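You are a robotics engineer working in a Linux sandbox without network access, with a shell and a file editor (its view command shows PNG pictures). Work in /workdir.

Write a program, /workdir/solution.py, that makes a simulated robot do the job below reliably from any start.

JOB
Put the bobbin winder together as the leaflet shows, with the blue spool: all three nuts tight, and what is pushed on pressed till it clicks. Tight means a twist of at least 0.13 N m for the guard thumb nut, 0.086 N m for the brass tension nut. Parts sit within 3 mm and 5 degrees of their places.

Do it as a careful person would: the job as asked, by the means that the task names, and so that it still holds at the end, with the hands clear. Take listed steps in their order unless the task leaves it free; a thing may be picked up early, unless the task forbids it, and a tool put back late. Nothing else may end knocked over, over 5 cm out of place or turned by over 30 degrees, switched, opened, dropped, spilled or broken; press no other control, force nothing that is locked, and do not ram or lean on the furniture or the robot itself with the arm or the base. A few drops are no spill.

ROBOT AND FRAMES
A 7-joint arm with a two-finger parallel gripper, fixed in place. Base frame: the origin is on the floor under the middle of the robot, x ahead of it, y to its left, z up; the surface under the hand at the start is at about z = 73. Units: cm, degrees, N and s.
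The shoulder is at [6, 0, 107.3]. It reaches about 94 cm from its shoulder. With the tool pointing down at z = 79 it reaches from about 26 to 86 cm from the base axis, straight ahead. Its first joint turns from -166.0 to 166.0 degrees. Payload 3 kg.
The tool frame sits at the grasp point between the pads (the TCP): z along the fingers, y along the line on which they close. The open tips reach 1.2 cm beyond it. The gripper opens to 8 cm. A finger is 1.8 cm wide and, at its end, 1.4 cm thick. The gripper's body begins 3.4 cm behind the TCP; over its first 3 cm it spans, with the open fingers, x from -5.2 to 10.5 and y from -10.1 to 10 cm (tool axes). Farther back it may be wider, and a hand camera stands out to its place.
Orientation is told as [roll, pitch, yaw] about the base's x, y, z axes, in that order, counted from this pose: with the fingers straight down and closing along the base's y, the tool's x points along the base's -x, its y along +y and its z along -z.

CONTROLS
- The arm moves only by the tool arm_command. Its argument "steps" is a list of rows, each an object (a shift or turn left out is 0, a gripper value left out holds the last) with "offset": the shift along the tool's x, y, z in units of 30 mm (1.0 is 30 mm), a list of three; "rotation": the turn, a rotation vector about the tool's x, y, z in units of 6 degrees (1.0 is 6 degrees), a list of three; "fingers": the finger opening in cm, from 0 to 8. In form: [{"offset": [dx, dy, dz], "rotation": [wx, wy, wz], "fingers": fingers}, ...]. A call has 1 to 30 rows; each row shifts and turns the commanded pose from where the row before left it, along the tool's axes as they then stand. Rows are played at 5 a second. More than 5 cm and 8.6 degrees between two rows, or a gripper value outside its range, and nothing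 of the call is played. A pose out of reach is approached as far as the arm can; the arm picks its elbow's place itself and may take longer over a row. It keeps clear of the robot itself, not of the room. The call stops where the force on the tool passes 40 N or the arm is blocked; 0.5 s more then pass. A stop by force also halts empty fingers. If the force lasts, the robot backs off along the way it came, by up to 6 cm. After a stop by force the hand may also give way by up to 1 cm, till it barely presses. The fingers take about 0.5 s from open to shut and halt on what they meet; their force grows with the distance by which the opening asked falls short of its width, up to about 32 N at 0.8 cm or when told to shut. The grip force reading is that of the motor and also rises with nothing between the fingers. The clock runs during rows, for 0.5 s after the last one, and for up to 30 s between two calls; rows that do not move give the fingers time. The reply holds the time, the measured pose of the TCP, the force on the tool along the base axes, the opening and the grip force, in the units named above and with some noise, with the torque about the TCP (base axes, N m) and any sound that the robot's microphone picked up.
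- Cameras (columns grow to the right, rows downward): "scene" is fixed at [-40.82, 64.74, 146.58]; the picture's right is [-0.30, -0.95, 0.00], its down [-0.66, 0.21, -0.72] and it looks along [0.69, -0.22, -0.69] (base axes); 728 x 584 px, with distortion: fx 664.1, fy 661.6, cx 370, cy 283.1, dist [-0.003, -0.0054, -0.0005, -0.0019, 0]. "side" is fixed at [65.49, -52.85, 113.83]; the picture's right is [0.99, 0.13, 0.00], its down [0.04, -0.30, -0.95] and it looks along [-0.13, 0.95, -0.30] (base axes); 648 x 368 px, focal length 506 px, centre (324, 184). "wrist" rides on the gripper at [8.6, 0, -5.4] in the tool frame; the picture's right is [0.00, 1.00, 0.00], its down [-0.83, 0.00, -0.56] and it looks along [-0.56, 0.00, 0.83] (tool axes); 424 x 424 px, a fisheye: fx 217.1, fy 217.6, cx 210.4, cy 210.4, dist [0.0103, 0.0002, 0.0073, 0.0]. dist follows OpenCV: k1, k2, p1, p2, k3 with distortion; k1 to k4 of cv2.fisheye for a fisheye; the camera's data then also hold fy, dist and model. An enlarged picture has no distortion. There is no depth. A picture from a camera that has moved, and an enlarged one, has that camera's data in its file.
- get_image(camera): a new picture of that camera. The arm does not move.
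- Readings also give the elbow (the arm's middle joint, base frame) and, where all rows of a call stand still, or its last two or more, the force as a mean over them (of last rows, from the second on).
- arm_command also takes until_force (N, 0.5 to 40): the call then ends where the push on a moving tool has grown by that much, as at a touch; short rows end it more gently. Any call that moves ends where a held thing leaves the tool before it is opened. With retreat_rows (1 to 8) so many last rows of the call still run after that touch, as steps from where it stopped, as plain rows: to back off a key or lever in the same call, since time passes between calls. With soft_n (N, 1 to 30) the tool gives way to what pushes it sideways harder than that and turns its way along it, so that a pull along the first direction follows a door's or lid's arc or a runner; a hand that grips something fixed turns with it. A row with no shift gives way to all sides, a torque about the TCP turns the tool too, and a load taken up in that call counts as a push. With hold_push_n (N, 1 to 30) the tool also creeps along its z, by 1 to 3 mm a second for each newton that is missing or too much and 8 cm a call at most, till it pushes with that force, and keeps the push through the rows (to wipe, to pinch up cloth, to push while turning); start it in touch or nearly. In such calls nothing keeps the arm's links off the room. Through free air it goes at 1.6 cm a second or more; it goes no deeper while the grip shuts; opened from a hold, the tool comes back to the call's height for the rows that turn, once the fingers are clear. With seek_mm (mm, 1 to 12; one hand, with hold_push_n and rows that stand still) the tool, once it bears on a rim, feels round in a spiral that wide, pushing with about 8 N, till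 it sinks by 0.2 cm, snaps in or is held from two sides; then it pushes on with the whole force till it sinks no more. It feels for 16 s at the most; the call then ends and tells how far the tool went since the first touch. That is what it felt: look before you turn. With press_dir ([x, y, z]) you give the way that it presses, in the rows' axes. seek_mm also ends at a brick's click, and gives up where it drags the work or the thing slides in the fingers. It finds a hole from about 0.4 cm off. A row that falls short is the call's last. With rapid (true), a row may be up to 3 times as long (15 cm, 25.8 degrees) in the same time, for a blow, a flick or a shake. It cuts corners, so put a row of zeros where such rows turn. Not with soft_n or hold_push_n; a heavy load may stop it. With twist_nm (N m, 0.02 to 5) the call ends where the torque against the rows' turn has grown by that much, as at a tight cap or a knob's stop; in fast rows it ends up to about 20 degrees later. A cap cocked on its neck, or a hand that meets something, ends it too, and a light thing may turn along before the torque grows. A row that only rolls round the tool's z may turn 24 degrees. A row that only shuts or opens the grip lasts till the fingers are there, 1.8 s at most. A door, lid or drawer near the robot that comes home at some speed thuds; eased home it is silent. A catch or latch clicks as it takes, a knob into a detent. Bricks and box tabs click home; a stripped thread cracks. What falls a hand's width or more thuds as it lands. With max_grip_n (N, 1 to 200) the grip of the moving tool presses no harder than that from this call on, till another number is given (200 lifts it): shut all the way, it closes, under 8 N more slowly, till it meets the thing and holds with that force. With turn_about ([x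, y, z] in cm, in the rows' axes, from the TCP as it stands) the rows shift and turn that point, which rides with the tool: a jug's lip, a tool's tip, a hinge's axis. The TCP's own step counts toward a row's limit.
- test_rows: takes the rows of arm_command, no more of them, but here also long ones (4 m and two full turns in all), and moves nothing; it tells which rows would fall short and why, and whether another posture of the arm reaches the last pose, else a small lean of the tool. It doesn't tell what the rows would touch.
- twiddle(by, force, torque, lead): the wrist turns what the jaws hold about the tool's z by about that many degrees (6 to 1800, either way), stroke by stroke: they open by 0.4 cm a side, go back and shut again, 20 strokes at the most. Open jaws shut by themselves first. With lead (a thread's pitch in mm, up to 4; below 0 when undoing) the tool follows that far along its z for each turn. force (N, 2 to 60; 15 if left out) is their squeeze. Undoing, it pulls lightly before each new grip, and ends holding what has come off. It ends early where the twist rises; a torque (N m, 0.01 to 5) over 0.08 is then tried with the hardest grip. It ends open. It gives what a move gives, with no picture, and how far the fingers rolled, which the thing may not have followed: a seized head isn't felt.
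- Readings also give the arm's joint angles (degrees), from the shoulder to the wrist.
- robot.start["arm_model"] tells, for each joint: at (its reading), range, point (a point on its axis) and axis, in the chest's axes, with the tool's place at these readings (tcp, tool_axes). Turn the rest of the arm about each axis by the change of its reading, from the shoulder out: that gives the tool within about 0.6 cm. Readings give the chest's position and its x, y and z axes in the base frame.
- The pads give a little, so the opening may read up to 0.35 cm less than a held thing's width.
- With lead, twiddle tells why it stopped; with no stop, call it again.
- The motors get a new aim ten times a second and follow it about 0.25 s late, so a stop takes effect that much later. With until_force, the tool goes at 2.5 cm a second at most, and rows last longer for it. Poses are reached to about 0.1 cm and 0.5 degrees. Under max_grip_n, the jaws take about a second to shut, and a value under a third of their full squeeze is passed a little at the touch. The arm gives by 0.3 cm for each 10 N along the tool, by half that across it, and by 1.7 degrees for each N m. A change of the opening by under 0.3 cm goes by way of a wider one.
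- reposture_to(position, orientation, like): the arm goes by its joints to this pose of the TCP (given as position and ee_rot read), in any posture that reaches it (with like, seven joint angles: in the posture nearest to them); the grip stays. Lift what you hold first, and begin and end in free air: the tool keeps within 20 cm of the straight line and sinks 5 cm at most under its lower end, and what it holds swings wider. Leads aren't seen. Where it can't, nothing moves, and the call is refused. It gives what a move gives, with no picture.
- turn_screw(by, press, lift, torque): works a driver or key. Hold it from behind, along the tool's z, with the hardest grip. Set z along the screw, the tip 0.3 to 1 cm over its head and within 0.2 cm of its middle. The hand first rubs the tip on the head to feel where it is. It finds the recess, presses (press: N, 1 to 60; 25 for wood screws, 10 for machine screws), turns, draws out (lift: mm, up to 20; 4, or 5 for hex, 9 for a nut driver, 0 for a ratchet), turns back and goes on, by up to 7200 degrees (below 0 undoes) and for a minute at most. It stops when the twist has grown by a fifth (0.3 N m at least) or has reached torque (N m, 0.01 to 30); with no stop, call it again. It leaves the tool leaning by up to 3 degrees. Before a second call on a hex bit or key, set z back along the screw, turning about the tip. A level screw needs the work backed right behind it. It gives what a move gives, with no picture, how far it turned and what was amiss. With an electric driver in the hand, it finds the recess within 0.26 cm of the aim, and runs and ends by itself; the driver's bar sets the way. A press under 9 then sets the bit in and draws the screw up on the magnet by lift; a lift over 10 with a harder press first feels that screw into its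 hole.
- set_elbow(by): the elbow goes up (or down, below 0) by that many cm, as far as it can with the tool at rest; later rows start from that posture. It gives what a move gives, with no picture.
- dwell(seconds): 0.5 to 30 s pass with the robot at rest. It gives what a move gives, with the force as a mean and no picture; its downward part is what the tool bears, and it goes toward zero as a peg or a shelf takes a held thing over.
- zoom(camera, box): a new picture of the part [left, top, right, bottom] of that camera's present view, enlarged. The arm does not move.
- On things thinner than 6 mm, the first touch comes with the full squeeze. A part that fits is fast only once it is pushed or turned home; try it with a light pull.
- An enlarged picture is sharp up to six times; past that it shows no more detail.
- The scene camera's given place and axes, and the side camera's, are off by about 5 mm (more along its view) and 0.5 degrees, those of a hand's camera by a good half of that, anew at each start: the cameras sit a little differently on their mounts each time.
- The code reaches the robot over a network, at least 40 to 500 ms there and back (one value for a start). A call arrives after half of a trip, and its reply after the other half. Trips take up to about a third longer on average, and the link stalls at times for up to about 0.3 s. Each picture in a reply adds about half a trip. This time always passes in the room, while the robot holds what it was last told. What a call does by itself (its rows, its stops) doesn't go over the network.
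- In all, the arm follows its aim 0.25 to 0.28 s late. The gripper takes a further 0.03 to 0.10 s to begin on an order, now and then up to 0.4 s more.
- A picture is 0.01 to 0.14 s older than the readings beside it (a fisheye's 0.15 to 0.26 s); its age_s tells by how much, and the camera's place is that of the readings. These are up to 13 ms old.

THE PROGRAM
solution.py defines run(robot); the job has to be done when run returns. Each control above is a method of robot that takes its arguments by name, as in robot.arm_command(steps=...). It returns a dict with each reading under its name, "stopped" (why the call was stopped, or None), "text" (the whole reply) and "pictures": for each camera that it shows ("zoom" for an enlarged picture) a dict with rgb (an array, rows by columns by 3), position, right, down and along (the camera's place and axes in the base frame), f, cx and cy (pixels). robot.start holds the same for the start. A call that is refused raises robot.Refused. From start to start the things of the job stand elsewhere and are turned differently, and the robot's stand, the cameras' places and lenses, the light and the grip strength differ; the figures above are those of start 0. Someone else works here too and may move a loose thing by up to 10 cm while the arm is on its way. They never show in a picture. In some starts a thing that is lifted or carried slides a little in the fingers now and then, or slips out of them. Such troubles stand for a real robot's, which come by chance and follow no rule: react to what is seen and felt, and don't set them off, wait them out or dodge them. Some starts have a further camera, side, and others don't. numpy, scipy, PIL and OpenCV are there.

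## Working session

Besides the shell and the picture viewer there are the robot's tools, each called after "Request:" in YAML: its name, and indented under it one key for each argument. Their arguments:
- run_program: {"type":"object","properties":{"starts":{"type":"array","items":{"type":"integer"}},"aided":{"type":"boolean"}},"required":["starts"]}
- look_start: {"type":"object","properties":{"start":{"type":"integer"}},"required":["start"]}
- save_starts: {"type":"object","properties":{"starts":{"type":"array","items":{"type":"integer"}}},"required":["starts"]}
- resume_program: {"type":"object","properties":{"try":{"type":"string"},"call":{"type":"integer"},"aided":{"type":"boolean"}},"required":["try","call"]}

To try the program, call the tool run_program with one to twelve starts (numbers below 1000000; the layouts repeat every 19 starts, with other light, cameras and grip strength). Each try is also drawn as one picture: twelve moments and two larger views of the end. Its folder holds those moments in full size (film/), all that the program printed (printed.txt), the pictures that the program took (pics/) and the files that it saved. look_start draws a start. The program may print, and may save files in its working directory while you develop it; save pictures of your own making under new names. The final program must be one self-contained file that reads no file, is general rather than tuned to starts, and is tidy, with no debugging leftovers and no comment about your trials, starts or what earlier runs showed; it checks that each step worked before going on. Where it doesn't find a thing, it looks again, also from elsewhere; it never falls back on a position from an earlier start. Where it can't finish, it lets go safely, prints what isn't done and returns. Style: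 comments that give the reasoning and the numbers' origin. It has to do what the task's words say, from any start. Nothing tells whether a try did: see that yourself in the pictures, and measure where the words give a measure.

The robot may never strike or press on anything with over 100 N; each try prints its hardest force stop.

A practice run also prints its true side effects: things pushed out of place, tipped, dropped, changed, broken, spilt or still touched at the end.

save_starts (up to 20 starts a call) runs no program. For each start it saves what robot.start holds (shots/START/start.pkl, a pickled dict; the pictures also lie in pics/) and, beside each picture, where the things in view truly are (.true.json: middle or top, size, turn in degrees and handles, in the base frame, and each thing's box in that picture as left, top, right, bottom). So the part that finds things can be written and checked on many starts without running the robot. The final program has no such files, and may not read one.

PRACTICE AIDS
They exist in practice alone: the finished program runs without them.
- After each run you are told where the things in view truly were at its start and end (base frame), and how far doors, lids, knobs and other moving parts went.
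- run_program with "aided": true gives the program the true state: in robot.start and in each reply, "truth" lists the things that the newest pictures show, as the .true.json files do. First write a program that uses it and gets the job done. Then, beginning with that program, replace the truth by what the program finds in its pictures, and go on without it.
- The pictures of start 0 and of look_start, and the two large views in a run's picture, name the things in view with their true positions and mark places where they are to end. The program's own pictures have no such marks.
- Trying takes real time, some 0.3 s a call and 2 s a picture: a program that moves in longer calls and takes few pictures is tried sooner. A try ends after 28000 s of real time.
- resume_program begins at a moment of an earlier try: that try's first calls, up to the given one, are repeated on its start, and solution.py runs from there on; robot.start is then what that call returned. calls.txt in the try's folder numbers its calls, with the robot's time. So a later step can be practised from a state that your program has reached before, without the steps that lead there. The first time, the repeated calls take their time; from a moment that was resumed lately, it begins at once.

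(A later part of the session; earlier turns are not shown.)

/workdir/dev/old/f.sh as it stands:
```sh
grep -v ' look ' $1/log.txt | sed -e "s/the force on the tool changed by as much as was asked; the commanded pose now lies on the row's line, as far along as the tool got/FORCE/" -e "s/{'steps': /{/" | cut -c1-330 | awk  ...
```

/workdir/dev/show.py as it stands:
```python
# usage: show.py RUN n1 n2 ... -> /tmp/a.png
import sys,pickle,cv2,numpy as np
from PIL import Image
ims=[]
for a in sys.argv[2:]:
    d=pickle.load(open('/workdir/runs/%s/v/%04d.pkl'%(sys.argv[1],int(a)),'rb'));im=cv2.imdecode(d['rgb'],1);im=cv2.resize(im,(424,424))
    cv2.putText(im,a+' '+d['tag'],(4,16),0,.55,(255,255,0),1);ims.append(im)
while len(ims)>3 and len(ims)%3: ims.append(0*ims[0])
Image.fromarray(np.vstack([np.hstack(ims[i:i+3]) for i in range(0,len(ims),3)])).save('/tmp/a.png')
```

```bash
cd /workdir && awk '/STEP 1 /,/STEP 2 /' runs/019_start5/log.txt | sed -e "s/the force on the tool changed by as much as was asked; the commanded pose now lies on the row's line, as far along as the tool got/FORCE/" -e "s/{'steps': /{/" -e "s/np.float64//g" | cut -c1-220 | head -90
```

```text
STEP 1 motor pulley call 109 t 269.5 cpu 92.5
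   #110 test True [ 51.98 -11.46  75.35]
   #111 test True [56.59 27.68 78.95]
MOVE motor pulley [ 51.97 -11.46  73.9 ] tilt 0.2 yaw 90.5 r 47.38 Grip(yaw=np.int64(120), lean=0, shift=0, short=0, skew=0) None False
   #112 t=275 mv {19} f=3.60 [52.0, -11.42, 85.22] [0.2, 0.1, 30.0] F [0.4, 1.1, -0.2] gap 3.6 0.0 ['mean force: [-0.22, -0.14, -0.1]']
   #113 look pick [ 51.97 -11.46  74.5 ] 2.17
MEASURE motor pulley [ 51.93 -11.41  73.9 ] tilt 0.0 yaw 90.5 moved [-0.04  0.05 -0.  ] 0.92
   #114 t=276 mv {1} f=3.60 [51.91, -11.4, 85.23] [0.1, 0.1, 30.0] F [-0.4, -1.0, -0.1] gap 3.6 0.2 
   #115 t=280 mv {8, 'until_force': 6.0}  [51.92, -11.37, 79.93] [-0.1, -0.2, 30.0] F [0.0, 0.2, -0.3] gap 3.6 0.0 ['mean force: [0.2, 0.15, -0.04]']
   #116 look pick [ 51.93 -11.41  74.5 ] 2.17
MEASURE motor pulley [ 51.94 -11.4   73.9 ] tilt 0.0 yaw 90.5 moved [ 0.01  0.01 -0.  ] 0.92
   #117 t=281 mv {1} f=3.60 [51.92, -11.48, 79.89] [-0.1, -0.2, 30.0] F [0.2, -0.3, -0.5] gap 3.6 0.1 
   #118 t=283 mv {4, 'until_force': 6.0}  [51.89, -11.32, 76.84] [0.2, 0.2, 29.9] F [-0.8, 0.2, -0.4] gap 3.6 0.0 
   #119 t=284 mv {4, 'until_force': 6.0}  [51.95, -11.5, 75.45] [-0.1, -0.1, 30.0] F [0.0, 0.0, -0.1] gap 3.6 0.0 
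   #120 t=286 mv {2} f=0.00 [51.94, -11.5, 75.44] [-0.1, -0.1, 30.0] F [0.2, -0.1, 0.2] gap 1.8 30.0 ['mean force: [0.16, 0.22, 0.35]']
GRIP motor pulley 1.8 2.0 30.0 miss [ 0.01 -0.1   0.1 ] [-0.01  0.   -0.01]
   #121 t=288 mv {4, 'until_force': 15.0}  [51.86, -11.41, 78.36] [-0.1, -0.1, 30.0] F [-0.7, 0.4, -0.3] gap 1.8 29.8 
   #122 test True [56.59 27.64 79.05]
   #123 t=290 mv {21}  [53.76, -8.03, 85.05] [0.0, -0.1, 36.0] F [-0.3, 0.6, 0.0] gap 0.0 21.3 ['stopped in row 7: the held thing left the tool; the commanded pose is now the measured one']
THREAD the hand did not arrive (stopped in row 7: the held thing left the tool; the commanded pose is now the measured one)
STUCK the hand did not arrive (stopped in row 7: the held thing left the tool; the commanded pose is now the measured one)
   #124 t=291 mv {3}  [53.66, -8.21, 85.11] [-0.1, -0.1, 35.8] F [0.3, -0.5, 0.0] gap 0.0 21.7 ['mean force: [0.33, -0.22, 0.15]']
   #125 t=292 mv {2} f=2.80 [53.66, -8.21, 85.1] [-0.1, -0.1, 35.8] F [0.5, 0.2, -1.2] gap 2.79 0.1 ['mean force: [0.04, 0.01, 0.08]']
   #126 t=296 mv {16} f=8.00 [43.33, -6.43, 95.45] [-0.1, 0.0, -9.8] F [0.5, 0.9, 0.2] gap 7.99 0.0 ['mean force: [-0.11, -0.06, -0.07]']
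   #127 look find [53.69 -8.19 73.1 ] 15.0
   #128 t=302 mv {23} f=8.00 [53.63, -18.86, 95.59] [0.2, 0.2, 90.2] F [-0.6, -0.4, -0.9] gap 7.99 0.0 ['mean force: [-0.09, 0.08, -0.01]']
   #129 look find [53.69 -8.19 73.1 ] 15.0
REVIEW thumb nut 0.7
REVIEW thumb nut 0.7
REVIEW guide post 0.43
   #130 t=308 mv {23} f=8.00 [48.63, -6.06, 86.59] [0.0, 0.0, -8.1] F [-0.3, 0.3, 0.0] gap 7.99 0.1 ['mean force: [0.08, 0.32, -0.2]']
   #131 look seed [52.39 -6.49 74.1 ] 3.9
SEED [52.39 -6.49 74.1 ] 1.9 [('motor pulley', 0.54, 90)]
   #132 t=312 mv {12} f=8.00 [57.13, -8.07, 86.54] [0.0, -0.1, -8.8] F [-0.5, 0.3, 0.8] gap 7.99 0.1 ['mean force: [0.47, -0.19, 0.04]']
   #133 look seed [61.09 -8.89 74.1 ] 3.53
SEED [61.09 -8.89 74.1 ] 1.5 []
   #134 t=316 mv {14} f=8.00 [63.69, 6.2, 86.78] [0.4, 0.0, 5.8] F [0.1, 0.0, 0.2] gap 7.99 0.1 ['mean force: [-0.04, 0.3, 0.02]']
   #135 look seed [67.39  6.71 74.1 ] 3.5
SEED [67.39  6.71 74.1 ] 0.7 []
   #136 test True [52.22 -6.38 75.48]
   #137 test True [56.65 -7.33 75.63]
MOVE motor pulley [52.83 -6.78 74.76] tilt 90.2 yaw -122.9 r 47.32 Grip(yaw=(57.0771277643739), lean=-90, shift=0, short=0, skew=0) [57.37 -7.44 74.91] tilt 90.2 yaw -98.2 True
   #138 t=325 mv {15} f=3.60 [52.29, -6.57, 85.4] [-0.3, -0.2, -33.0] F [0.0, -0.2, 0.6] gap 3.62 0.0 ['mean force: [-0.07, -0.17, -0.04]']
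   #139 look pick [52.33 -6.45 74.76] 2.17
MEASURE motor pulley [52.84 -6.79 74.76] tilt 90.0 yaw -122.8 moved [ 0.02 -0.01 -0.  ] 0.75
   #140 t=326 mv {1} f=3.60 [52.29, -6.48, 85.41] [0.2, 0.0, -32.9] F [0.7, 0.5, 0.0] gap 3.62 0.2 
   #141 t=329 mv {8, 'until_force': 6.0}  [52.19, -6.48, 80.09] [0.2, 0.0, -33.0] F [0.0, 0.1, 0.6] gap 3.62 0.0 ['mean force: [-0.22, 0.2, -0.18]']
   #142 look pick [52.34 -6.46 74.76] 2.17
MEASURE motor pulley [52.85 -6.76 74.8 ] tilt 90.0 yaw -123.1 moved [0.   0.02 0.05] 0.8
   #143 t=331 mv {1} f=3.60 [52.21, -6.37, 80.1] [0.2, 0.0, -33.0] F [0.1, -0.1, 0.7] gap 3.62 0.1 
   #144 t=333 mv {4, 'until_force': 6.0}  [52.23, -6.42, 77.04] [-0.3, -0.1, -33.0] F [0.5, -0.4, 0.4] gap 3.62 0.1 
   #145 t=334 mv {5, 'until_force': 6.0}  [52.43, -6.38, 75.58] [-0.2, -0.1, -33.0] F [0.7, 0.2, 0.4] gap 3.62 0.1 
   #146 t=336 mv {2} f=0.00 [52.42, -6.4, 75.57] [0.2, 0.1, -33.0] F [0.1, 0.1, -0.3] gap 1.78 30.1 ['mean force: [-0.16, 0.07, 0.26]']
GRIP motor pulley 1.78 2.0 30.1 miss [ 0.19 -0.01  0.05] [-0.01 -0.02 -0.01]
   #147 t=338 mv {4, 'until_force': 15.0}  [52.35, -6.36, 78.6] [0.2, 0.1, -33.0] F [1.4, -0.2, -0.1] gap 0.0 21.9 
STUCK the hand did not get through (None)
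   #148 t=338 mv {3}  [52.34, -6.39, 78.61] [0.2, 0.1, -33.0] F [0.6, 0.4, 0.0] gap 0.0 21.8 ['mean force: [-0.32, -0.39, 0.39]', 'stopped in row 2: the held thing left the tool; the commanded pose is now the measured on
   #149 t=340 mv {2} f=2.80 [52.34, -6.39, 78.61] [0.2, 0.1, -33.0] F [0.7, 0.1, -0.6] gap 2.78 0.0 ['mean force: [-0.21, -0.05, 0.07]']
   #150 t=344 mv {14} f=8.00 [41.74, -5.09, 95.49] [0.0, 0.1, -7.8] F [0.4, 0.7, 0.4] gap 7.98 0.1 ['mean force: [-0.3, -0.02, 0.26]']
   #151 look find [52.26 -6.44 73.1 ] 15.0
   #152 t=351 mv {23} f=8.00 [52.45, -17.19, 95.6] [0.0, 0.0, 91.8] F [-0.4, -0.4, 0.0] gap 7.98 0.1 ['mean force: [-0.14, -0.1, 0.02]']
   #153 look find [52.26 -6.44 73.1 ] 15.0
REVIEW thumb nut 0.72
REVIEW thumb nut 0.66
REVIEW guide post 0.41
   #154 t=357 mv {23} f=8.00 [48.68, -6.0, 86.76] [-0.3, 0.0, -7.8] F [-0.6, 0.0, 0.5] gap 7.98 0.2 ['mean force: [0.09, 0.05, -0.1]']
   #155 look seed [52.46 -6.54 74.1 ] 3.62
SEED [52.46 -6.54 74.1 ] 1.6 [('motor pulley', 0.57, 90)]
   #156 t=361 mv {13} f=8.00 [57.52, -8.49, 86.8] [0.2, -0.2, -9.4] F [-0.1, 1.3, 0.1] gap 7.98 0.0 ['mean force: [0.33, 0.12, -0.13]']
   #157 look seed [61.46 -8.94 74.1 ] 3.53
SEED [61.46 -8.94 74.1 ] 1.5 []
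   #158 test True [52.19 -6.56 75.53]
   #159 test True [56.65 -7.33 75.63]
MOVE motor pulley [52.81 -6.95 74.8 ] tilt 90.1 yaw -122.8 r 47.32 Grip(yaw=(57.21255553955632), lean=-90, shift=0, short=0, skew=0) [57.37 -7.44 74.91] tilt 90.1 yaw -98.2 True
   #160 t=369 mv {13} f=3.60 [52.2, -6.59, 85.49] [0.2, -0.3, -32.7] F [0.3, 0.2, 0.5] gap 3.55 0.0 ['mean force: [-0.08, -0.07, 0.17]']
   #161 look pick [52.3  -6.63 74.8 ] 2.17
MEASURE motor pulley [52.81 -6.94 74.79] tilt 90.1 yaw -122.8 moved [ 0.    0.02 -0.01] 0.75
   #162 t=370 mv {1} f=3.60 [52.24, -6.51, 85.48] [0.2, -0.3, -32.7] F [-0.2, -0.6, 0.6] gap 3.55 0.2 
   #163 t=374 mv {8, 'until_force': 6.0}  [52.14, -6.45, 80.01] [-0.1, -0.1, -32.8] F [0.8, 0.3, -1.3] gap 3.55 0.0 ['mean force: [-0.03, -0.05, -0.12]']
   #164 look pick [52.3  -6.61 74.79] 2.17
MEASURE motor pulley [52.8  -6.91 74.84] tilt 90.3 yaw -122.7 moved [-0.    0.02  0.04] 0.78
   #165 t=375 mv {1} f=3.60 [52.14, -6.45, 80.01] [-0.1, -0.1, -32.8] F [-0.5, 0.3, -1.0] gap 3.55 0.0 
   #166 t=377 mv {3, 'until_force': 6.0}  [52.17, -6.49, 77.03] [-0.1, -0.1, -32.8] F [-0.5, -0.1, 0.2] gap 3.55 0.1 
   #167 t=379 mv {4, 'until_force': 6.0}  [52.19, -6.55, 75.52] [-0.1, -0.1, -32.8] F [-0.3, -0.1, -0.6] gap 3.55 0.1 
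   #168 t=380 mv {2} f=0.00 [52.18, -6.54, 75.51] [-0.1, -0.1, -32.8] F [-0.1, -0.2, 0.2] gap 1.77 29.8 ['mean force: [-0.07, 0.13, 0.15]']
GRIP motor pulley 1.77 2.0 29.8 miss [ 0.   -0.03 -0.04] [-0.01  0.01 -0.01]
   #169 t=382 mv {4, 'until_force': 15.0}  [52.17, -6.51, 78.56] [-0.1, -0.1, -32.8] F [-0.8, -0.4, 0.0] gap 1.77 30.0 
   #170 test True [56.66 -7.36 75.59]
   #171 t=386 mv {16}  [56.52, -7.3, 78.75] [-0.2, -0.3, -8.3] F [-0.2, -0.1, 0.7] gap 1.77 29.9 ['mean force: [0.23, 0.12, -0.7]']
   #172 t=387 mv {1}  [56.65, -7.33, 78.73] [-0.2, 0.2, -8.2] F [0.8, 0.2, -1.2] gap 1.77 30.1 
```

```bash
cd /workdir && awk '/STEP 12 /,/STEP 13 /' runs/019_start7/log.txt | sed -e "s/the force on the tool changed by as much as was asked; the commanded pose now lies on the row's line, as far along as the tool got/FORCE/" -e "s/{'steps': /{/" -e "s/np.float64//g" | cut -c1-200 | sed -n '10,92p'
```

```text
   #737 look pick [20.64 59.84 78.65] 5.68
MEASURE spool pin [20.63 59.86 74.06] tilt 0.0 yaw -40.0 moved [-0.    0.01  0.  ] 0.81
   #738 t=1313 mv {1} f=2.20 [20.63, 59.92, 84.57] [0.0, 0.3, 120.3] F [0.3, -0.2, 0.3] gap 2.18 0.0 
   #739 t=1315 mv {3, 'until_force': 6.0}  [20.66, 59.98, 81.71] [0.0, -0.2, 119.8] F [0.1, 0.7, -0.4] gap 2.18 0.0 
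   #740 t=1317 mv {5, 'until_force': 6.0}  [20.58, 59.84, 80.07] [0.0, -0.2, 119.8] F [0.3, 0.2, 0.5] gap 2.18 0.1 
   #741 t=1318 mv {2} f=0.00 [20.57, 59.84, 80.08] [-0.5, -0.2, 119.8] F [0.2, -0.1, 0.3] gap 0.52 24.1 ['mean force: [0.1, 0.12, -0.06]']
GRIP spool pin 0.52 0.6 24.1 miss [-0.05 -0.02 -0.09] [-0.01  0.    0.01]
   #742 t=1320 mv {4, 'until_force': 15.0}  [20.56, 59.81, 83.11] [-0.5, -0.2, 119.8] F [-0.3, 0.4, -0.6] gap 0.52 23.8 
   #743 test True [29.37 37.62 83.37]
   #744 t=1323 mv {16}  [29.16, 39.65, 89.53] [-0.1, -0.7, 103.0] F [0.6, -2.0, 1.3] gap 0.0 18.5 ['stopped in row 10: the held thing left the tool; the commanded pose is now the measured one']
THREAD the hand did not arrive (stopped in row 10: the held thing left the tool; the commanded pose is now the measured one)
STUCK the hand did not arrive (stopped in row 10: the held thing left the tool; the commanded pose is now the measured one)
   #745 t=1324 mv {3}  [29.13, 39.81, 89.49] [-0.1, -0.7, 103.1] F [-0.4, 0.2, -0.5] gap 0.0 18.6 ['mean force: [-0.02, -0.15, -0.08]']
   #746 t=1325 mv {2} f=1.40 [29.13, 39.8, 89.48] [-0.1, -0.7, 103.1] F [0.5, -0.2, -0.4] gap 1.39 0.0 ['mean force: [-0.01, 0.12, 0.28]']
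   #747 t=1329 mv {16} f=8.00 [23.86, 30.57, 95.42] [-0.3, 0.2, 59.9] F [0.7, -0.6, -0.3] gap 8.02 0.2 ['mean force: [-0.02, -0.08, -0.02]']
   #748 look find [29.13 39.81 73.06] 15.0
   #749 t=1335 mv {23} f=8.00 [39.2, 36.21, 95.48] [0.2, -0.1, 160.0] F [0.4, 0.3, 0.9] gap 8.02 0.1 ['mean force: [0.12, -0.01, -0.11]']
   #750 look find [29.13 39.81 73.06] 15.0
   #751 t=1340 mv {22} f=8.00 [25.17, 45.77, 86.65] [-0.1, -0.1, 67.5] F [-0.3, 0.6, 0.0] gap 8.02 0.1 ['mean force: [-0.22, 0.07, -0.13]']
   #752 look seed [26.63 49.31 74.06] 7.64
SEED [26.63 49.31 74.06] 5.6 [('spool pin', 0.73, 95)]
   #753 t=1344 mv {12} f=8.00 [22.92, 51.71, 86.66] [-0.1, 0.0, 72.0] F [-0.6, -0.9, -0.6] gap 8.02 0.1 ['mean force: [-0.04, 0.3, -0.17]']
   #754 look seed [23.93 55.61 74.06] 9.0
SEED [23.93 55.61 74.06] 12.9 [('spool pin', 0.24, 93)]
   #755 t=1352 mv {29} f=8.00 [15.59, 53.21, 87.15] [0.1, 11.9, -144.6] F [-0.4, 0.5, 0.0] gap 8.02 0.1 ['mean force: [0.13, 0.05, -0.02]']
   #756 look seed [14.63 52.31 74.06] 3.5
SEED [14.63 52.31 74.06] 0.9 []
   #757 test True [28.59 45.98 74.48]
   #758 test True [28.63 51.92 74.55]
MOVE spool pin [25.72 51.18 74.12] tilt 95.3 yaw 28.9 r 54.85 Grip(yaw=(-151.1141988131413), lean=-90, shift=0, short=0, skew=0) [31.9  56.2  74.18] tilt 95.3 yaw -24.7 True
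   #759 t=1358 mv {23} f=2.20 [28.55, 46.07, 84.46] [0.1, -5.6, 119.0] F [0.3, -0.3, -0.1] gap 2.18 0.0 ['mean force: [0.21, -0.17, 0.07]']
   #760 look pick [27.93 47.18 73.7 ] 5.68
MEASURE spool pin [25.7  51.16 74.14] tilt 95.6 yaw 28.7 moved [-0.02 -0.03  0.02] 0.73
   #761 t=1360 mv {1} f=2.20 [28.55, 46.07, 84.46] [0.1, -5.6, 119.0] F [0.4, -0.7, -0.6] gap 2.18 0.0 
   #762 t=1363 mv {8, 'until_force': 6.0}  [28.5, 45.8, 79.07] [0.1, -5.6, 118.5] F [-0.6, -0.1, -0.4] gap 2.18 0.0 ['mean force: [-0.02, 0.17, -0.01]']
   #763 look pick [27.9  47.15 73.7 ] 5.68
MEASURE spool pin [25.74 51.09 74.23] tilt 96.5 yaw 28.7 moved [ 0.04 -0.07  0.08] 0.91
   #764 t=1364 mv {1} f=2.20 [28.59, 45.87, 79.02] [0.0, -6.3, 118.5] F [-1.1, -1.2, 1.0] gap 2.18 0.0 
   #765 t=1366 mv {4, 'until_force': 6.0}  [28.63, 45.96, 75.96] [0.0, -6.3, 118.5] F [-0.1, -0.6, 0.2] gap 2.18 0.1 
   #766 t=1368 mv {4, 'until_force': 6.0}  [28.61, 45.94, 74.46] [0.0, -6.9, 119.0] F [-0.4, 0.4, -0.9] gap 2.18 0.0 
   #767 t=1369 mv {2} f=0.00 [28.61, 45.93, 74.47] [0.0, -6.9, 119.0] F [0.4, 0.4, -0.2] gap 0.5 23.9 ['mean force: [-0.03, -0.07, -0.04]']
GRIP spool pin 0.5 0.6 23.9 miss [ 0.02  0.05 -0.04] [ 0.   -0.01  0.01]
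   #768 t=1371 mv {4, 'until_force': 15.0}  [28.6, 45.92, 77.17] [0.0, -6.9, 119.0] F [0.1, -0.5, -0.2] gap 0.0 19.1 ['stopped in row 4: the held thing left the tool; the commanded pose is now the mea
STUCK the hand did not get through (stopped in row 4: the held thing left the tool; the commanded pose is now the measured one)
   #769 t=1373 mv {3}  [28.61, 45.93, 77.18] [0.0, -6.9, 119.0] F [0.1, 0.0, 0.8] gap 0.0 19.3 ['mean force: [-0.09, -0.21, -0.07]']
   #770 t=1374 mv {2} f=1.40 [28.61, 45.93, 77.18] [0.0, -6.9, 119.0] F [0.8, 0.4, 0.5] gap 1.4 0.0 ['mean force: [-0.22, -0.23, -0.2]']
   #771 t=1378 mv {18} f=8.00 [23.41, 37.34, 95.44] [-0.1, -0.3, 65.1] F [-0.3, -0.6, -0.3] gap 8.0 0.0 ['mean force: [-0.18, -0.49, 0.12]']
   #772 look find [27.94 47.08 73.06] 15.0
   #773 t=1384 mv {23} f=8.00 [38.33, 44.37, 95.6] [0.0, -0.2, 165.0] F [-0.2, 0.2, 0.2] gap 8.0 0.0 ['mean force: [0.13, 0.0, -0.12]']
   #774 look find [27.94 47.08 73.06] 15.0
   #775 t=1390 mv {23} f=8.00 [25.48, 45.8, 86.52] [-0.1, 0.3, 67.1] F [0.2, 0.1, 0.6] gap 8.0 0.0 ['mean force: [-0.32, 0.12, -0.19]']
   #776 look seed [26.94 49.38 74.06] 8.18
SEED [26.94 49.38 74.06] 6.2 [('spool pin', 0.7, 95)]
   #777 t=1394 mv {13} f=8.00 [14.43, 48.54, 86.45] [-0.3, -0.1, 80.3] F [-0.2, -1.0, 0.5] gap 8.0 0.0 ['mean force: [-0.33, 0.24, -0.02]']
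   #778 look seed [14.94 52.38 74.06] 3.5
SEED [14.94 52.38 74.06] 0.7 []
   #779 t=1398 mv {13} f=8.00 [19.75, 55.75, 86.51] [0.0, 0.0, 76.3] F [0.2, -0.4, 0.5] gap 8.0 0.0 ['mean force: [0.19, 0.46, 0.24]']
   #780 look seed [20.64 59.58 74.06] 3.5
SEED [20.64 59.58 74.06] 1.3 [('spool pin', 0.19, 94)]
   #781 t=1402 mv {13} f=8.00 [29.33, 59.3, 86.46] [0.0, 0.2, 68.7] F [0.5, -0.3, -0.6] gap 8.0 0.1 ['mean force: [0.32, 0.32, -0.16]']
   #782 look seed [30.84 63.18 74.06] 9.0
SEED [30.84 63.18 74.06] 22.7 [('spool pin', 0.2, 96)]
   #783 test True [28.7  45.86 74.48]
   #784 test True [30.04 53.36 74.52]
MOVE spool pin [25.83 51.06 74.14] tilt 95.3 yaw 28.9 r 54.77 Grip(yaw=(-151.05797276226835), lean=-90, shift=0, short=0, skew=0) [33.36 57.6  74.18] tilt 95.3 yaw -25.4 True
   #785 t=1408 mv {17} f=2.20 [28.79, 46.06, 84.67] [-0.2, -5.4, 118.7] F [0.0, 0.3, 0.1] gap 2.16 0.1 ['mean force: [-0.06, -0.35, 0.09]']
   #786 look pick [28.04 47.06 73.72] 5.68
MEASURE spool pin [25.8  51.07 74.17] tilt 95.7 yaw 28.7 moved [-0.02  0.02  0.03] 0.71
   #787 t=1409 mv {1} f=2.20 [28.65, 45.89, 84.66] [-0.2, -5.4, 118.7] F [-0.6, -0.1, -0.1] gap 2.16 0.2 
   #788 t=1412 mv {8, 'until_force': 6.0}  [28.58, 45.82, 78.93] [-0.1, -5.8, 118.7] F [0.8, -1.5, -0.2] gap 2.16 0.2 ['mean force: [0.02, 0.04, -0.09]']
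   #789 look pick [28.   47.06 73.72] 5.68
MEASURE spool pin [25.81 51.06 74.19] tilt 95.9 yaw 28.7 moved [ 0.01 -0.01  0.02] 0.89
   #790 t=1414 mv {1} f=2.20 [28.58, 45.82, 78.93] [-0.1, -5.8, 118.7] F [0.4, -0.2, -0.3] gap 2.16 0.1 
   #791 t=1416 mv {3, 'until_force': 6.0}  [28.54, 45.82, 75.95] [0.4, -5.8, 118.7] F [-0.3, 0.2, -0.5] gap 2.16 0.0 
   #792 t=1417 mv {4, 'until_force': 6.0}  [28.66, 45.89, 74.36] [-0.1, -5.9, 118.8] F [-0.3, -0.1, -0.1] gap 2.16 0.0 
   #793 t=1419 mv {2} f=0.00 [28.7, 45.91, 74.39] [-0.1, -5.9, 118.7] F [0.1, -0.4, 0.6] gap 0.48 23.9 ['mean force: [0.31, -0.35, 0.24]']
GRIP spool pin 0.48 0.6 23.9 miss [-0.    0.03 -0.13] [0.04 0.02 0.03]
   #794 t=1420 mv {4, 'until_force': 15.0}  [28.67, 45.77, 77.49] [-0.1, -5.9, 118.8] F [-0.7, -0.1, 0.1] gap 0.48 23.8 
   #795 test True [31.52 52.14 74.41]
   #796 t=1425 mv {16}  [31.53, 52.19, 77.53] [0.2, -5.4, 94.7] F [0.4, 0.3, -0.8] gap 0.48 24.0 ['mean force: [0.07, 0.09, -0.47]']
   #797 t=1425 mv {1}  [31.53, 52.19, 77.54] [0.2, -5.4, 94.7] F [-0.5, 0.7, -1.5] gap 0.48 24.0 
   #798 t=1427 mv {6, 'until_force': 2.5}  [31.58, 52.16, 74.8] [-0.1, -5.4, 94.6] F [0.9, -0.1, 0.3] gap 0.48 24.2 
   #799 t=1429 mv {15, 'until_force': 2.5}  [31.58, 52.07, 74.41] [-0.3, -5.5, 94.7] F [-0.1, 1.7, -0.2] gap 0.48 24.0 ["stopped in row 6: FORCE"]
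```

```bash
cd /workdir && for d in runs/017* runs/018* runs/019*; do echo $d $(stat -c %y $d/start.pkl | cut -c12-19) $(stat -c %y $d/room0.pkl | cut -c12-19) $(stat -c %y $d/room3.pkl 2>/dev/null| cut -c12-19) $(stat -c %y $d/room6.pkl 2>/dev/null| cut -c12-19) $(stat -c %y $d/room12.pkl 2>/dev/null| cut -c12-19) $(stat -c %y $d/log.txt | cut -c12-19) $(stat -c %y $d/film.png 2>/dev/null | cut -c12-19) $(grep -c '^   #' $d/log.txt); done; head -30 runs/019_start2/calls.txt
```

```text
runs/017_start0 20:14:59 20:18:46 20:20:41 20:26:08 20:32:04 20:36:54 00:00:00 769
runs/017_start3 20:14:57 20:18:24 20:20:06 20:24:35 20:29:23 20:32:41 00:00:00 702
runs/018_start1 20:59:17 21:07:08 21:09:06 21:13:37 274
runs/018_start11 20:59:17 21:06:49 21:09:37 21:13:33 292
runs/018_start12 20:59:10 21:06:55 21:08:52 21:13:34 294
runs/018_start14 20:58:36 21:06:14 21:08:11 21:13:38 333
runs/018_start2 20:59:38 21:06:27 21:08:50 21:13:37 314
runs/018_start4 20:58:38 21:06:12 21:08:39 21:13:33 344
runs/018_start5 20:59:42 21:06:58 21:12:10 269
runs/018_start6 20:58:35 21:05:57 21:07:54 21:13:36 342
runs/018_start7 20:58:39 21:06:09 21:08:11 21:13:38 321
runs/018_start8 20:59:13 21:06:43 21:08:38 21:13:37 307
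runs/019_start12 21:49:40 21:54:08 21:55:29 22:00:53 22:05:27 22:11:05 00:00:00 748
runs/019_start2 21:49:40 21:53:54 21:55:33 22:00:02 22:04:17 22:08:14 00:00:00 741
runs/019_start5 21:49:40 21:54:10 21:57:19 22:02:33 22:08:51 22:19:24 00:00:00 1034
runs/019_start7 21:49:39 21:54:01 21:55:50 22:01:15 22:10:44 22:20:46 00:00:00 1025
runs/019_start8 21:49:58 21:54:04 21:55:25 22:00:08 22:04:14 22:07:39 00:00:00 766
1 5.5 s arm_command
2 5.7 s zoom
3 6.0 s zoom
4 9.5 s arm_command
5 9.7 s zoom
6 10.0 s zoom
7 13.5 s arm_command
8 13.7 s zoom
9 14.0 s zoom
10 17.5 s arm_command
11 17.7 s zoom
12 18.0 s zoom
13 21.5 s arm_command
14 21.7 s zoom
15 22.0 s zoom
16 25.5 s arm_command
17 25.7 s zoom
18 26.1 s zoom
19 29.6 s arm_command
20 29.8 s zoom
21 30.2 s zoom
22 33.7 s arm_command
23 33.9 s zoom
24 34.3 s zoom
25 37.8 s arm_command
26 38.0 s zoom
27 38.4 s zoom
28 53.3 s arm_command
29 53.5 s zoom
30 53.8 s zoom
```

```bash
cd /workdir && awk '/STEP 14 /,/STEP 15 /' runs/019_start5/log.txt | egrep -v 'mv |test' | cut -c1-200 | head -24; python3 dev/show.py 019_start7 748 750 752 772 774 782
```

```text
STEP 14 blue spool call 855 t 1485.3 cpu 124.69
   #857 look find [-2.75 51.26 73.1 ] 16
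   #858 look find [-7.12 76.89 73.1 ] 18
   #860 look find [11.72 51.68 73.1 ] 16
   #861 look find [14.58 77.53 73.1 ] 18
   #863 look find [25.74 48.11 73.1 ] 16
   #864 look find [35.61 72.16 73.1 ] 18
   #866 look find [38.24 40.8  73.1 ] 16
   #867 look find [54.36 61.2  73.1 ] 18
   #869 look find [48.24 30.33 73.1 ] 16
   #870 look find [69.35 45.5  73.1 ] 18
   #872 look find [54.96 17.52 73.1 ] 16
   #873 look find [79.44 26.28 73.1 ] 18
   #875 look find [57.89  3.34 73.1 ] 16
   #876 look find [83.84  5.02 73.1 ] 18
   #878 look find [ 56.8  -11.09  73.1 ] 16
   #879 look find [ 82.21 -16.63  73.1 ] 18
   #881 look find [ 51.78 -24.66  73.1 ] 16
   #882 look find [ 74.67 -37.    73.1 ] 18
REVIEW spool cap 0.62
REVIEW green spool 0.62
   #885 look seed [50.88 53.74 74.1 ] 3.5
SEED [50.88 53.74 74.1 ] 1.3 []
   #887 look seed [66.78 56.74 74.1 ] 5.62
```

View /tmp/a.png

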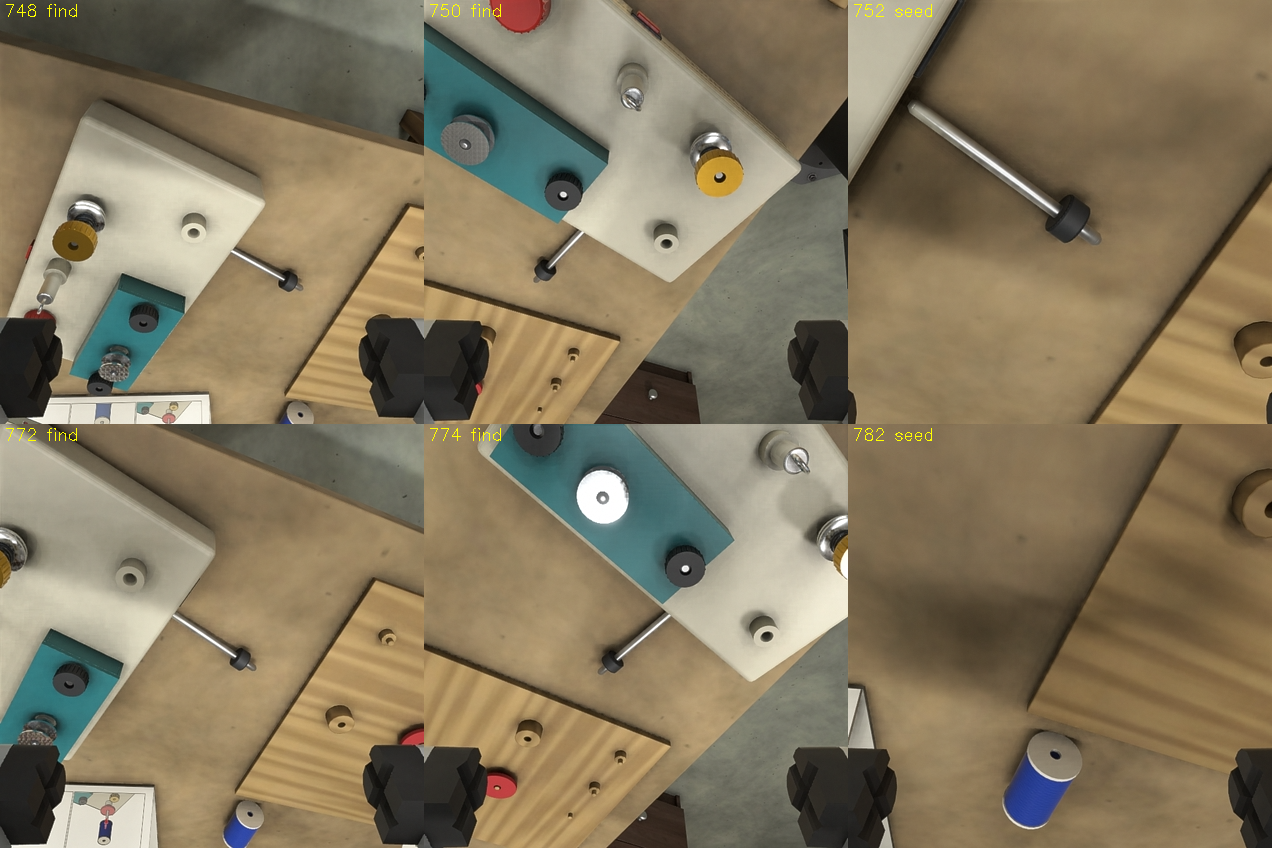

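```bash
cd /workdir && awk '/STEP 14 /,/STEP 15 /' runs/019_start5/log.txt | egrep -v 'look find|test' | sed -e "s/{'steps': /{/" -e "s/np.float64//g" | cut -c1-170 | sed -n '12,75p'; grep SEED runs/019_start5/log.txt | head -40 | grep -i spool
```

```text
REVIEW green spool 0.62
   #883 t=1533 mv {30} f=8.00 [48.5, 50.79, 86.38] [0.1, 0.3, 49.9] F [0.5, -0.2, 0.5] gap 8.01 0.1 ['mean force: [-0.24, 0.26, -0.13]']
   #884 t=1534 mv {1}  [48.41, 50.81, 86.61] [-0.1, -0.4, 50.4] F [0.6, 0.9, -0.3] gap 8.01 0.1 
   #885 look seed [50.88 53.74 74.1 ] 3.5
SEED [50.88 53.74 74.1 ] 1.3 []
   #886 t=1538 mv {14} f=8.00 [64.21, 54.14, 86.76] [-0.1, -0.3, 43.1] F [0.5, -1.0, -0.2] gap 8.01 0.0 ['mean force: [0.22, -0.15, -0.08]']
   #887 look seed [66.78 56.74 74.1 ] 5.62
SEED [66.78 56.74 74.1 ] 3.6 [('blue spool', 0.72, 1)]
STUCK there is no room to look
   #888 t=1541 mv {3}  [64.21, 54.14, 86.75] [-0.1, -0.3, 43.1] F [-0.4, -0.1, -0.4] gap 8.01 0.0 ['mean force: [-0.04, 0.04, 0.21]']
   #889 t=1546 mv {25} f=8.00 [7.88, 49.8, 104.33] [0.0, 10.1, 87.5] F [0.2, 0.3, 0.3] gap 8.01 0.0 ['mean force: [-0.34, -0.35, 0.13]']
   #892 t=1550 mv {13} f=8.00 [21.69, 47.58, 103.91] [0.3, 10.0, 71.9] F [0.0, 0.2, 0.1] gap 8.01 0.1 ['mean force: [0.37, -0.12, 0.13]']
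   #895 t=1554 mv {13} f=8.00 [34.41, 41.59, 103.74] [0.1, 9.9, 55.5] F [0.7, -0.7, -0.7] gap 8.01 0.1 ['mean force: [0.23, -0.03, 0.19]']
   #898 t=1558 mv {13} f=8.00 [44.15, 31.7, 104.19] [0.0, 10.2, 39.9] F [0.0, -0.5, 0.0] gap 8.01 0.0 ['mean force: [0.17, -0.28, 0.19]']
   #901 t=1562 mv {13} f=8.00 [51.76, 20.39, 104.04] [-0.2, 9.9, 23.6] F [0.2, 0.0, -0.7] gap 8.01 0.0 ['mean force: [-0.14, -0.32, -0.12]']
   #904 t=1565 mv {13} f=8.00 [55.75, 6.63, 103.93] [0.0, 9.9, 7.7] F [0.0, -0.1, -0.4] gap 8.01 0.0 ['mean force: [0.02, -0.4, -0.02]']
   #907 t=1569 mv {13} f=8.00 [55.48, -7.35, 103.81] [0.1, 9.9, -8.2] F [-0.5, 0.0, 0.0] gap 8.01 0.1 ['mean force: [-0.12, -0.15, 0.03]']
   #910 t=1573 mv {13} f=8.00 [51.62, -20.63, 103.89] [-0.2, 9.9, -24.3] F [0.0, -0.1, 0.2] gap 8.01 0.1 ['mean force: [-0.18, -0.28, 0.01]']
   #913 t=1577 mv {13} f=8.00 [44.11, -32.19, 103.95] [-0.1, 10.1, -40.2] F [0.8, 0.4, -0.2] gap 8.01 0.1 ['mean force: [-0.01, -0.35, 0.14]']
REVIEW spool cap 0.69
REVIEW green spool 0.65
   #916 t=1583 mv {18} f=8.00 [57.28, -8.14, 86.69] [0.1, -0.1, -9.2] F [0.0, 1.0, 0.5] gap 8.01 0.0 ['mean force: [0.02, 0.34, 0.0]']
   #917 look seed [61.08 -8.66 74.1 ] 3.5
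SEED [61.08 -8.66 74.1 ] 1.1 []
   #918 t=1590 mv {26} f=8.00 [47.43, 50.44, 87.05] [0.1, 0.0, 50.7] F [0.0, 0.9, 0.1] gap 8.01 0.1 ['mean force: [-0.07, 0.17, -0.24]']
   #919 look seed [49.98 53.44 74.1 ] 3.5
SEED [49.98 53.44 74.1 ] 1.2 []
   #920 t=1594 mv {13} f=8.00 [48.97, 59.48, 86.48] [0.2, 0.3, 54.3] F [-0.2, -0.2, 0.1] gap 8.01 0.1 ['mean force: [0.08, 0.09, 0.03]']
   #921 look seed [51.18 62.74 74.1 ] 3.5
SEED [51.18 62.74 74.1 ] 0.9 []
   #922 t=1598 mv {14} f=8.00 [63.17, 52.82, 92.12] [0.1, 0.0, 42.6] F [0.5, 0.4, 0.2] gap 8.01 0.0 ['mean force: [0.35, -0.3, 0.04]']
   #923 look seed [68.58 57.94 74.1 ] 7.53
SEED [68.58 57.94 74.1 ] 5.5 [('blue spool', 0.3, 0)]
   #924 t=1605 mv {26} f=8.00 [-0.72, 57.34, 105.61] [-0.3, 15.0, 96.5] F [-0.3, -0.2, 0.0] gap 8.01 0.0 ['mean force: [-0.36, 0.02, -0.16]']
   #927 t=1609 mv {13} f=8.00 [15.01, 57.58, 105.84] [0.2, 14.8, 81.0] F [0.9, -0.2, 0.5] gap 8.01 0.1 ['mean force: [0.23, 0.02, 0.08]']
   #930 t=1613 mv {13} f=8.00 [31.07, 52.32, 106.35] [-0.3, 14.9, 64.5] F [0.2, 0.6, 0.4] gap 8.01 0.0 ['mean force: [0.34, -0.27, -0.11]']
   #933 t=1617 mv {13} f=8.00 [44.24, 43.61, 105.88] [0.2, 15.1, 49.0] F [0.2, -0.1, -0.8] gap 8.01 0.1 ['mean force: [0.01, -0.16, -0.06]']
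   #936 t=1621 mv {13} f=8.00 [54.5, 31.09, 105.83] [-0.1, 15.2, 32.6] F [-0.8, 0.0, -0.4] gap 8.01 0.0 ['mean force: [0.08, -0.25, -0.15]']
   #939 t=1624 mv {13} f=8.00 [61.52, 16.69, 106.12] [-0.1, 15.1, 16.8] F [-0.1, 0.9, 1.0] gap 8.01 0.2 ['mean force: [0.02, -0.13, 0.03]']
   #942 t=1628 mv {13} f=8.00 [63.94, 0.95, 105.94] [0.4, 15.1, 0.7] F [-0.6, -0.7, -0.6] gap 8.01 0.2 ['mean force: [0.29, -0.35, 0.17]']
   #945 t=1632 mv {13} f=8.00 [61.99, -15.44, 106.22] [-0.2, 15.0, -15.4] F [-0.2, -0.1, -0.1] gap 8.01 0.1 ['mean force: [-0.08, -0.52, -0.01]']
   #948 t=1636 mv {13} f=8.00 [55.57, -30.35, 105.9] [0.0, 14.6, -31.1] F [0.3, 0.3, 0.1] gap 8.01 0.0 ['mean force: [-0.23, -0.12, 0.02]']
REVIEW spool cap 0.63
REVIEW green spool 0.65
   #951 t=1642 mv {17} f=8.00 [57.46, -7.82, 86.61] [0.1, 0.0, -9.2] F [0.5, 0.3, 0.0] gap 8.01 0.1 ['mean force: [0.15, 0.09, -0.11]']
   #952 look seed [61.08 -8.66 74.1 ] 3.5
SEED [61.08 -8.66 74.1 ] 1.1 []
   #953 t=1649 mv {26} f=8.00 [47.89, 50.46, 86.85] [0.0, 0.1, 50.2] F [0.1, -0.1, -0.1] gap 8.01 0.0 ['mean force: [-0.02, -0.08, -0.35]']
   #954 look seed [50.58 53.74 74.1 ] 3.5
SEED [50.58 53.74 74.1 ] 0.9 []
   #955 t=1653 mv {14} f=8.00 [62.56, 51.79, 91.81] [0.0, 0.0, 42.8] F [-0.4, 0.2, 0.2] gap 8.01 0.0 ['mean force: [0.38, 0.1, 0.27]']
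   #956 look seed [67.98 56.74 74.1 ] 6.26
SEED [67.98 56.74 74.1 ] 4.3 [('blue spool', 0.75, 1)]
MOVE blue spool [66.05 55.66 73.88] tilt 1.5 yaw 95.5 r 81.87 Grip(yaw=np.int64(180), lean=15, shift=0, short=0, skew=0) None False
   #959 t=1660 mv {17} f=4.90 [65.9, 55.5, 87.42] [-1.5, -15.6, 90.3] F [0.2, 0.2, 0.0] gap 4.89 0.1 ['mean force: [0.22, 0.2, -0.07]']
   #960 look pick [65.99 55.63 76.47] 4.11
MEASURE blue spool [65.87 55.56 73.9 ] tilt 0.0 yaw 95.5 moved [-0.18 -0.1   0.03] 0.79
   #961 t=1661 mv {1} f=4.90 [65.8, 55.51, 87.49] [-0.1, -15.1, 89.9] F [1.3, 1.0, 0.7] gap 4.89 0.1 
   #962 t=1664 mv {8, 'until_force': 6.0}  [65.91, 55.51, 82.05] [-0.1, -15.1, 90.0] F [0.7, -0.3, -0.1] gap 4.89 0.0 ['mean force: [-0.08, 0.01, -0.26]']
   #963 look pick [65.87 55.56 76.5 ] 4.11
MEASURE blue spool [65.86 55.57 73.9 ] tilt 0.0 yaw 95.5 moved [-0.01  0.01 -0.  ] 0.79
   #964 t=1666 mv {1} f=4.90 [65.83, 55.53, 82.05] [-0.1, -15.1, 90.0] F [0.3, -0.2, 0.2] gap 4.89 0.1 
   #965 t=1668 mv {4, 'until_force': 6.0}  [65.72, 55.52, 78.94] [-0.1, -15.1, 90.0] F [0.4, 0.2, 0.5] gap 4.89 0.0 
   #966 t=1669 mv {4, 'until_force': 6.0}  [65.82, 55.55, 77.56] [0.3, -14.8, 89.9] F [0.3, 0.6, -0.2] gap 4.89 0.0 
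SEED [58.98 47.74 74.1 ] 2.3 [('spool cap', 0.82, 18), ('drive wheel', 0.27, 2), ('speed knob', 0.19, 21)]
SEED [50.88 54.34 74.1 ] 1.7 [('spool pin', 0.6, 1), ('guide post', 0.36, 0), ('bobbin', 0.26, 1)]
SEED [41.58 60.04 74.1 ] 1.6 [('tension disc', 0.78, 0), ('bobbin', 0.33, 0), ('spool cap', 0.15, 0)]
SEED [59.88 62.74 74.1 ] 2.0 [('brass nut', 0.79, 0), ('motor pulley', 0.37, 0), ('green spool', 0.07, 88)]
SEED [68.28 57.34 74.1 ] 4.9 [('guide post', 0.28, 90), ('blue spool', 0.27, 0), ('tension disc', 0.18, 0)]
SEED [63.18 69.34 74.1 ] 4.5 [('green spool', 0.78, 0), ('blue spool', 0.08, 0)]
SEED [39.48 34.54 74.1 ] 2.0 [('bobbin', 0.72, 1), ('tension disc', 0.52, 2), ('spool cap', 0.46, 0)]
SEED [62.88 -4.46 74.1 ] 2.4 [('guide post', 0.64, 89), ('spring', 0.34, 0), ('spool pin', 0.32, 94)]
SEED [66.78 56.74 74.1 ] 3.6 [('blue spool', 0.72, 1)]
SEED [68.58 57.94 74.1 ] 5.5 [('blue spool', 0.3, 0)]
SEED [67.98 56.74 74.1 ] 4.3 [('blue spool', 0.75, 1)]
```

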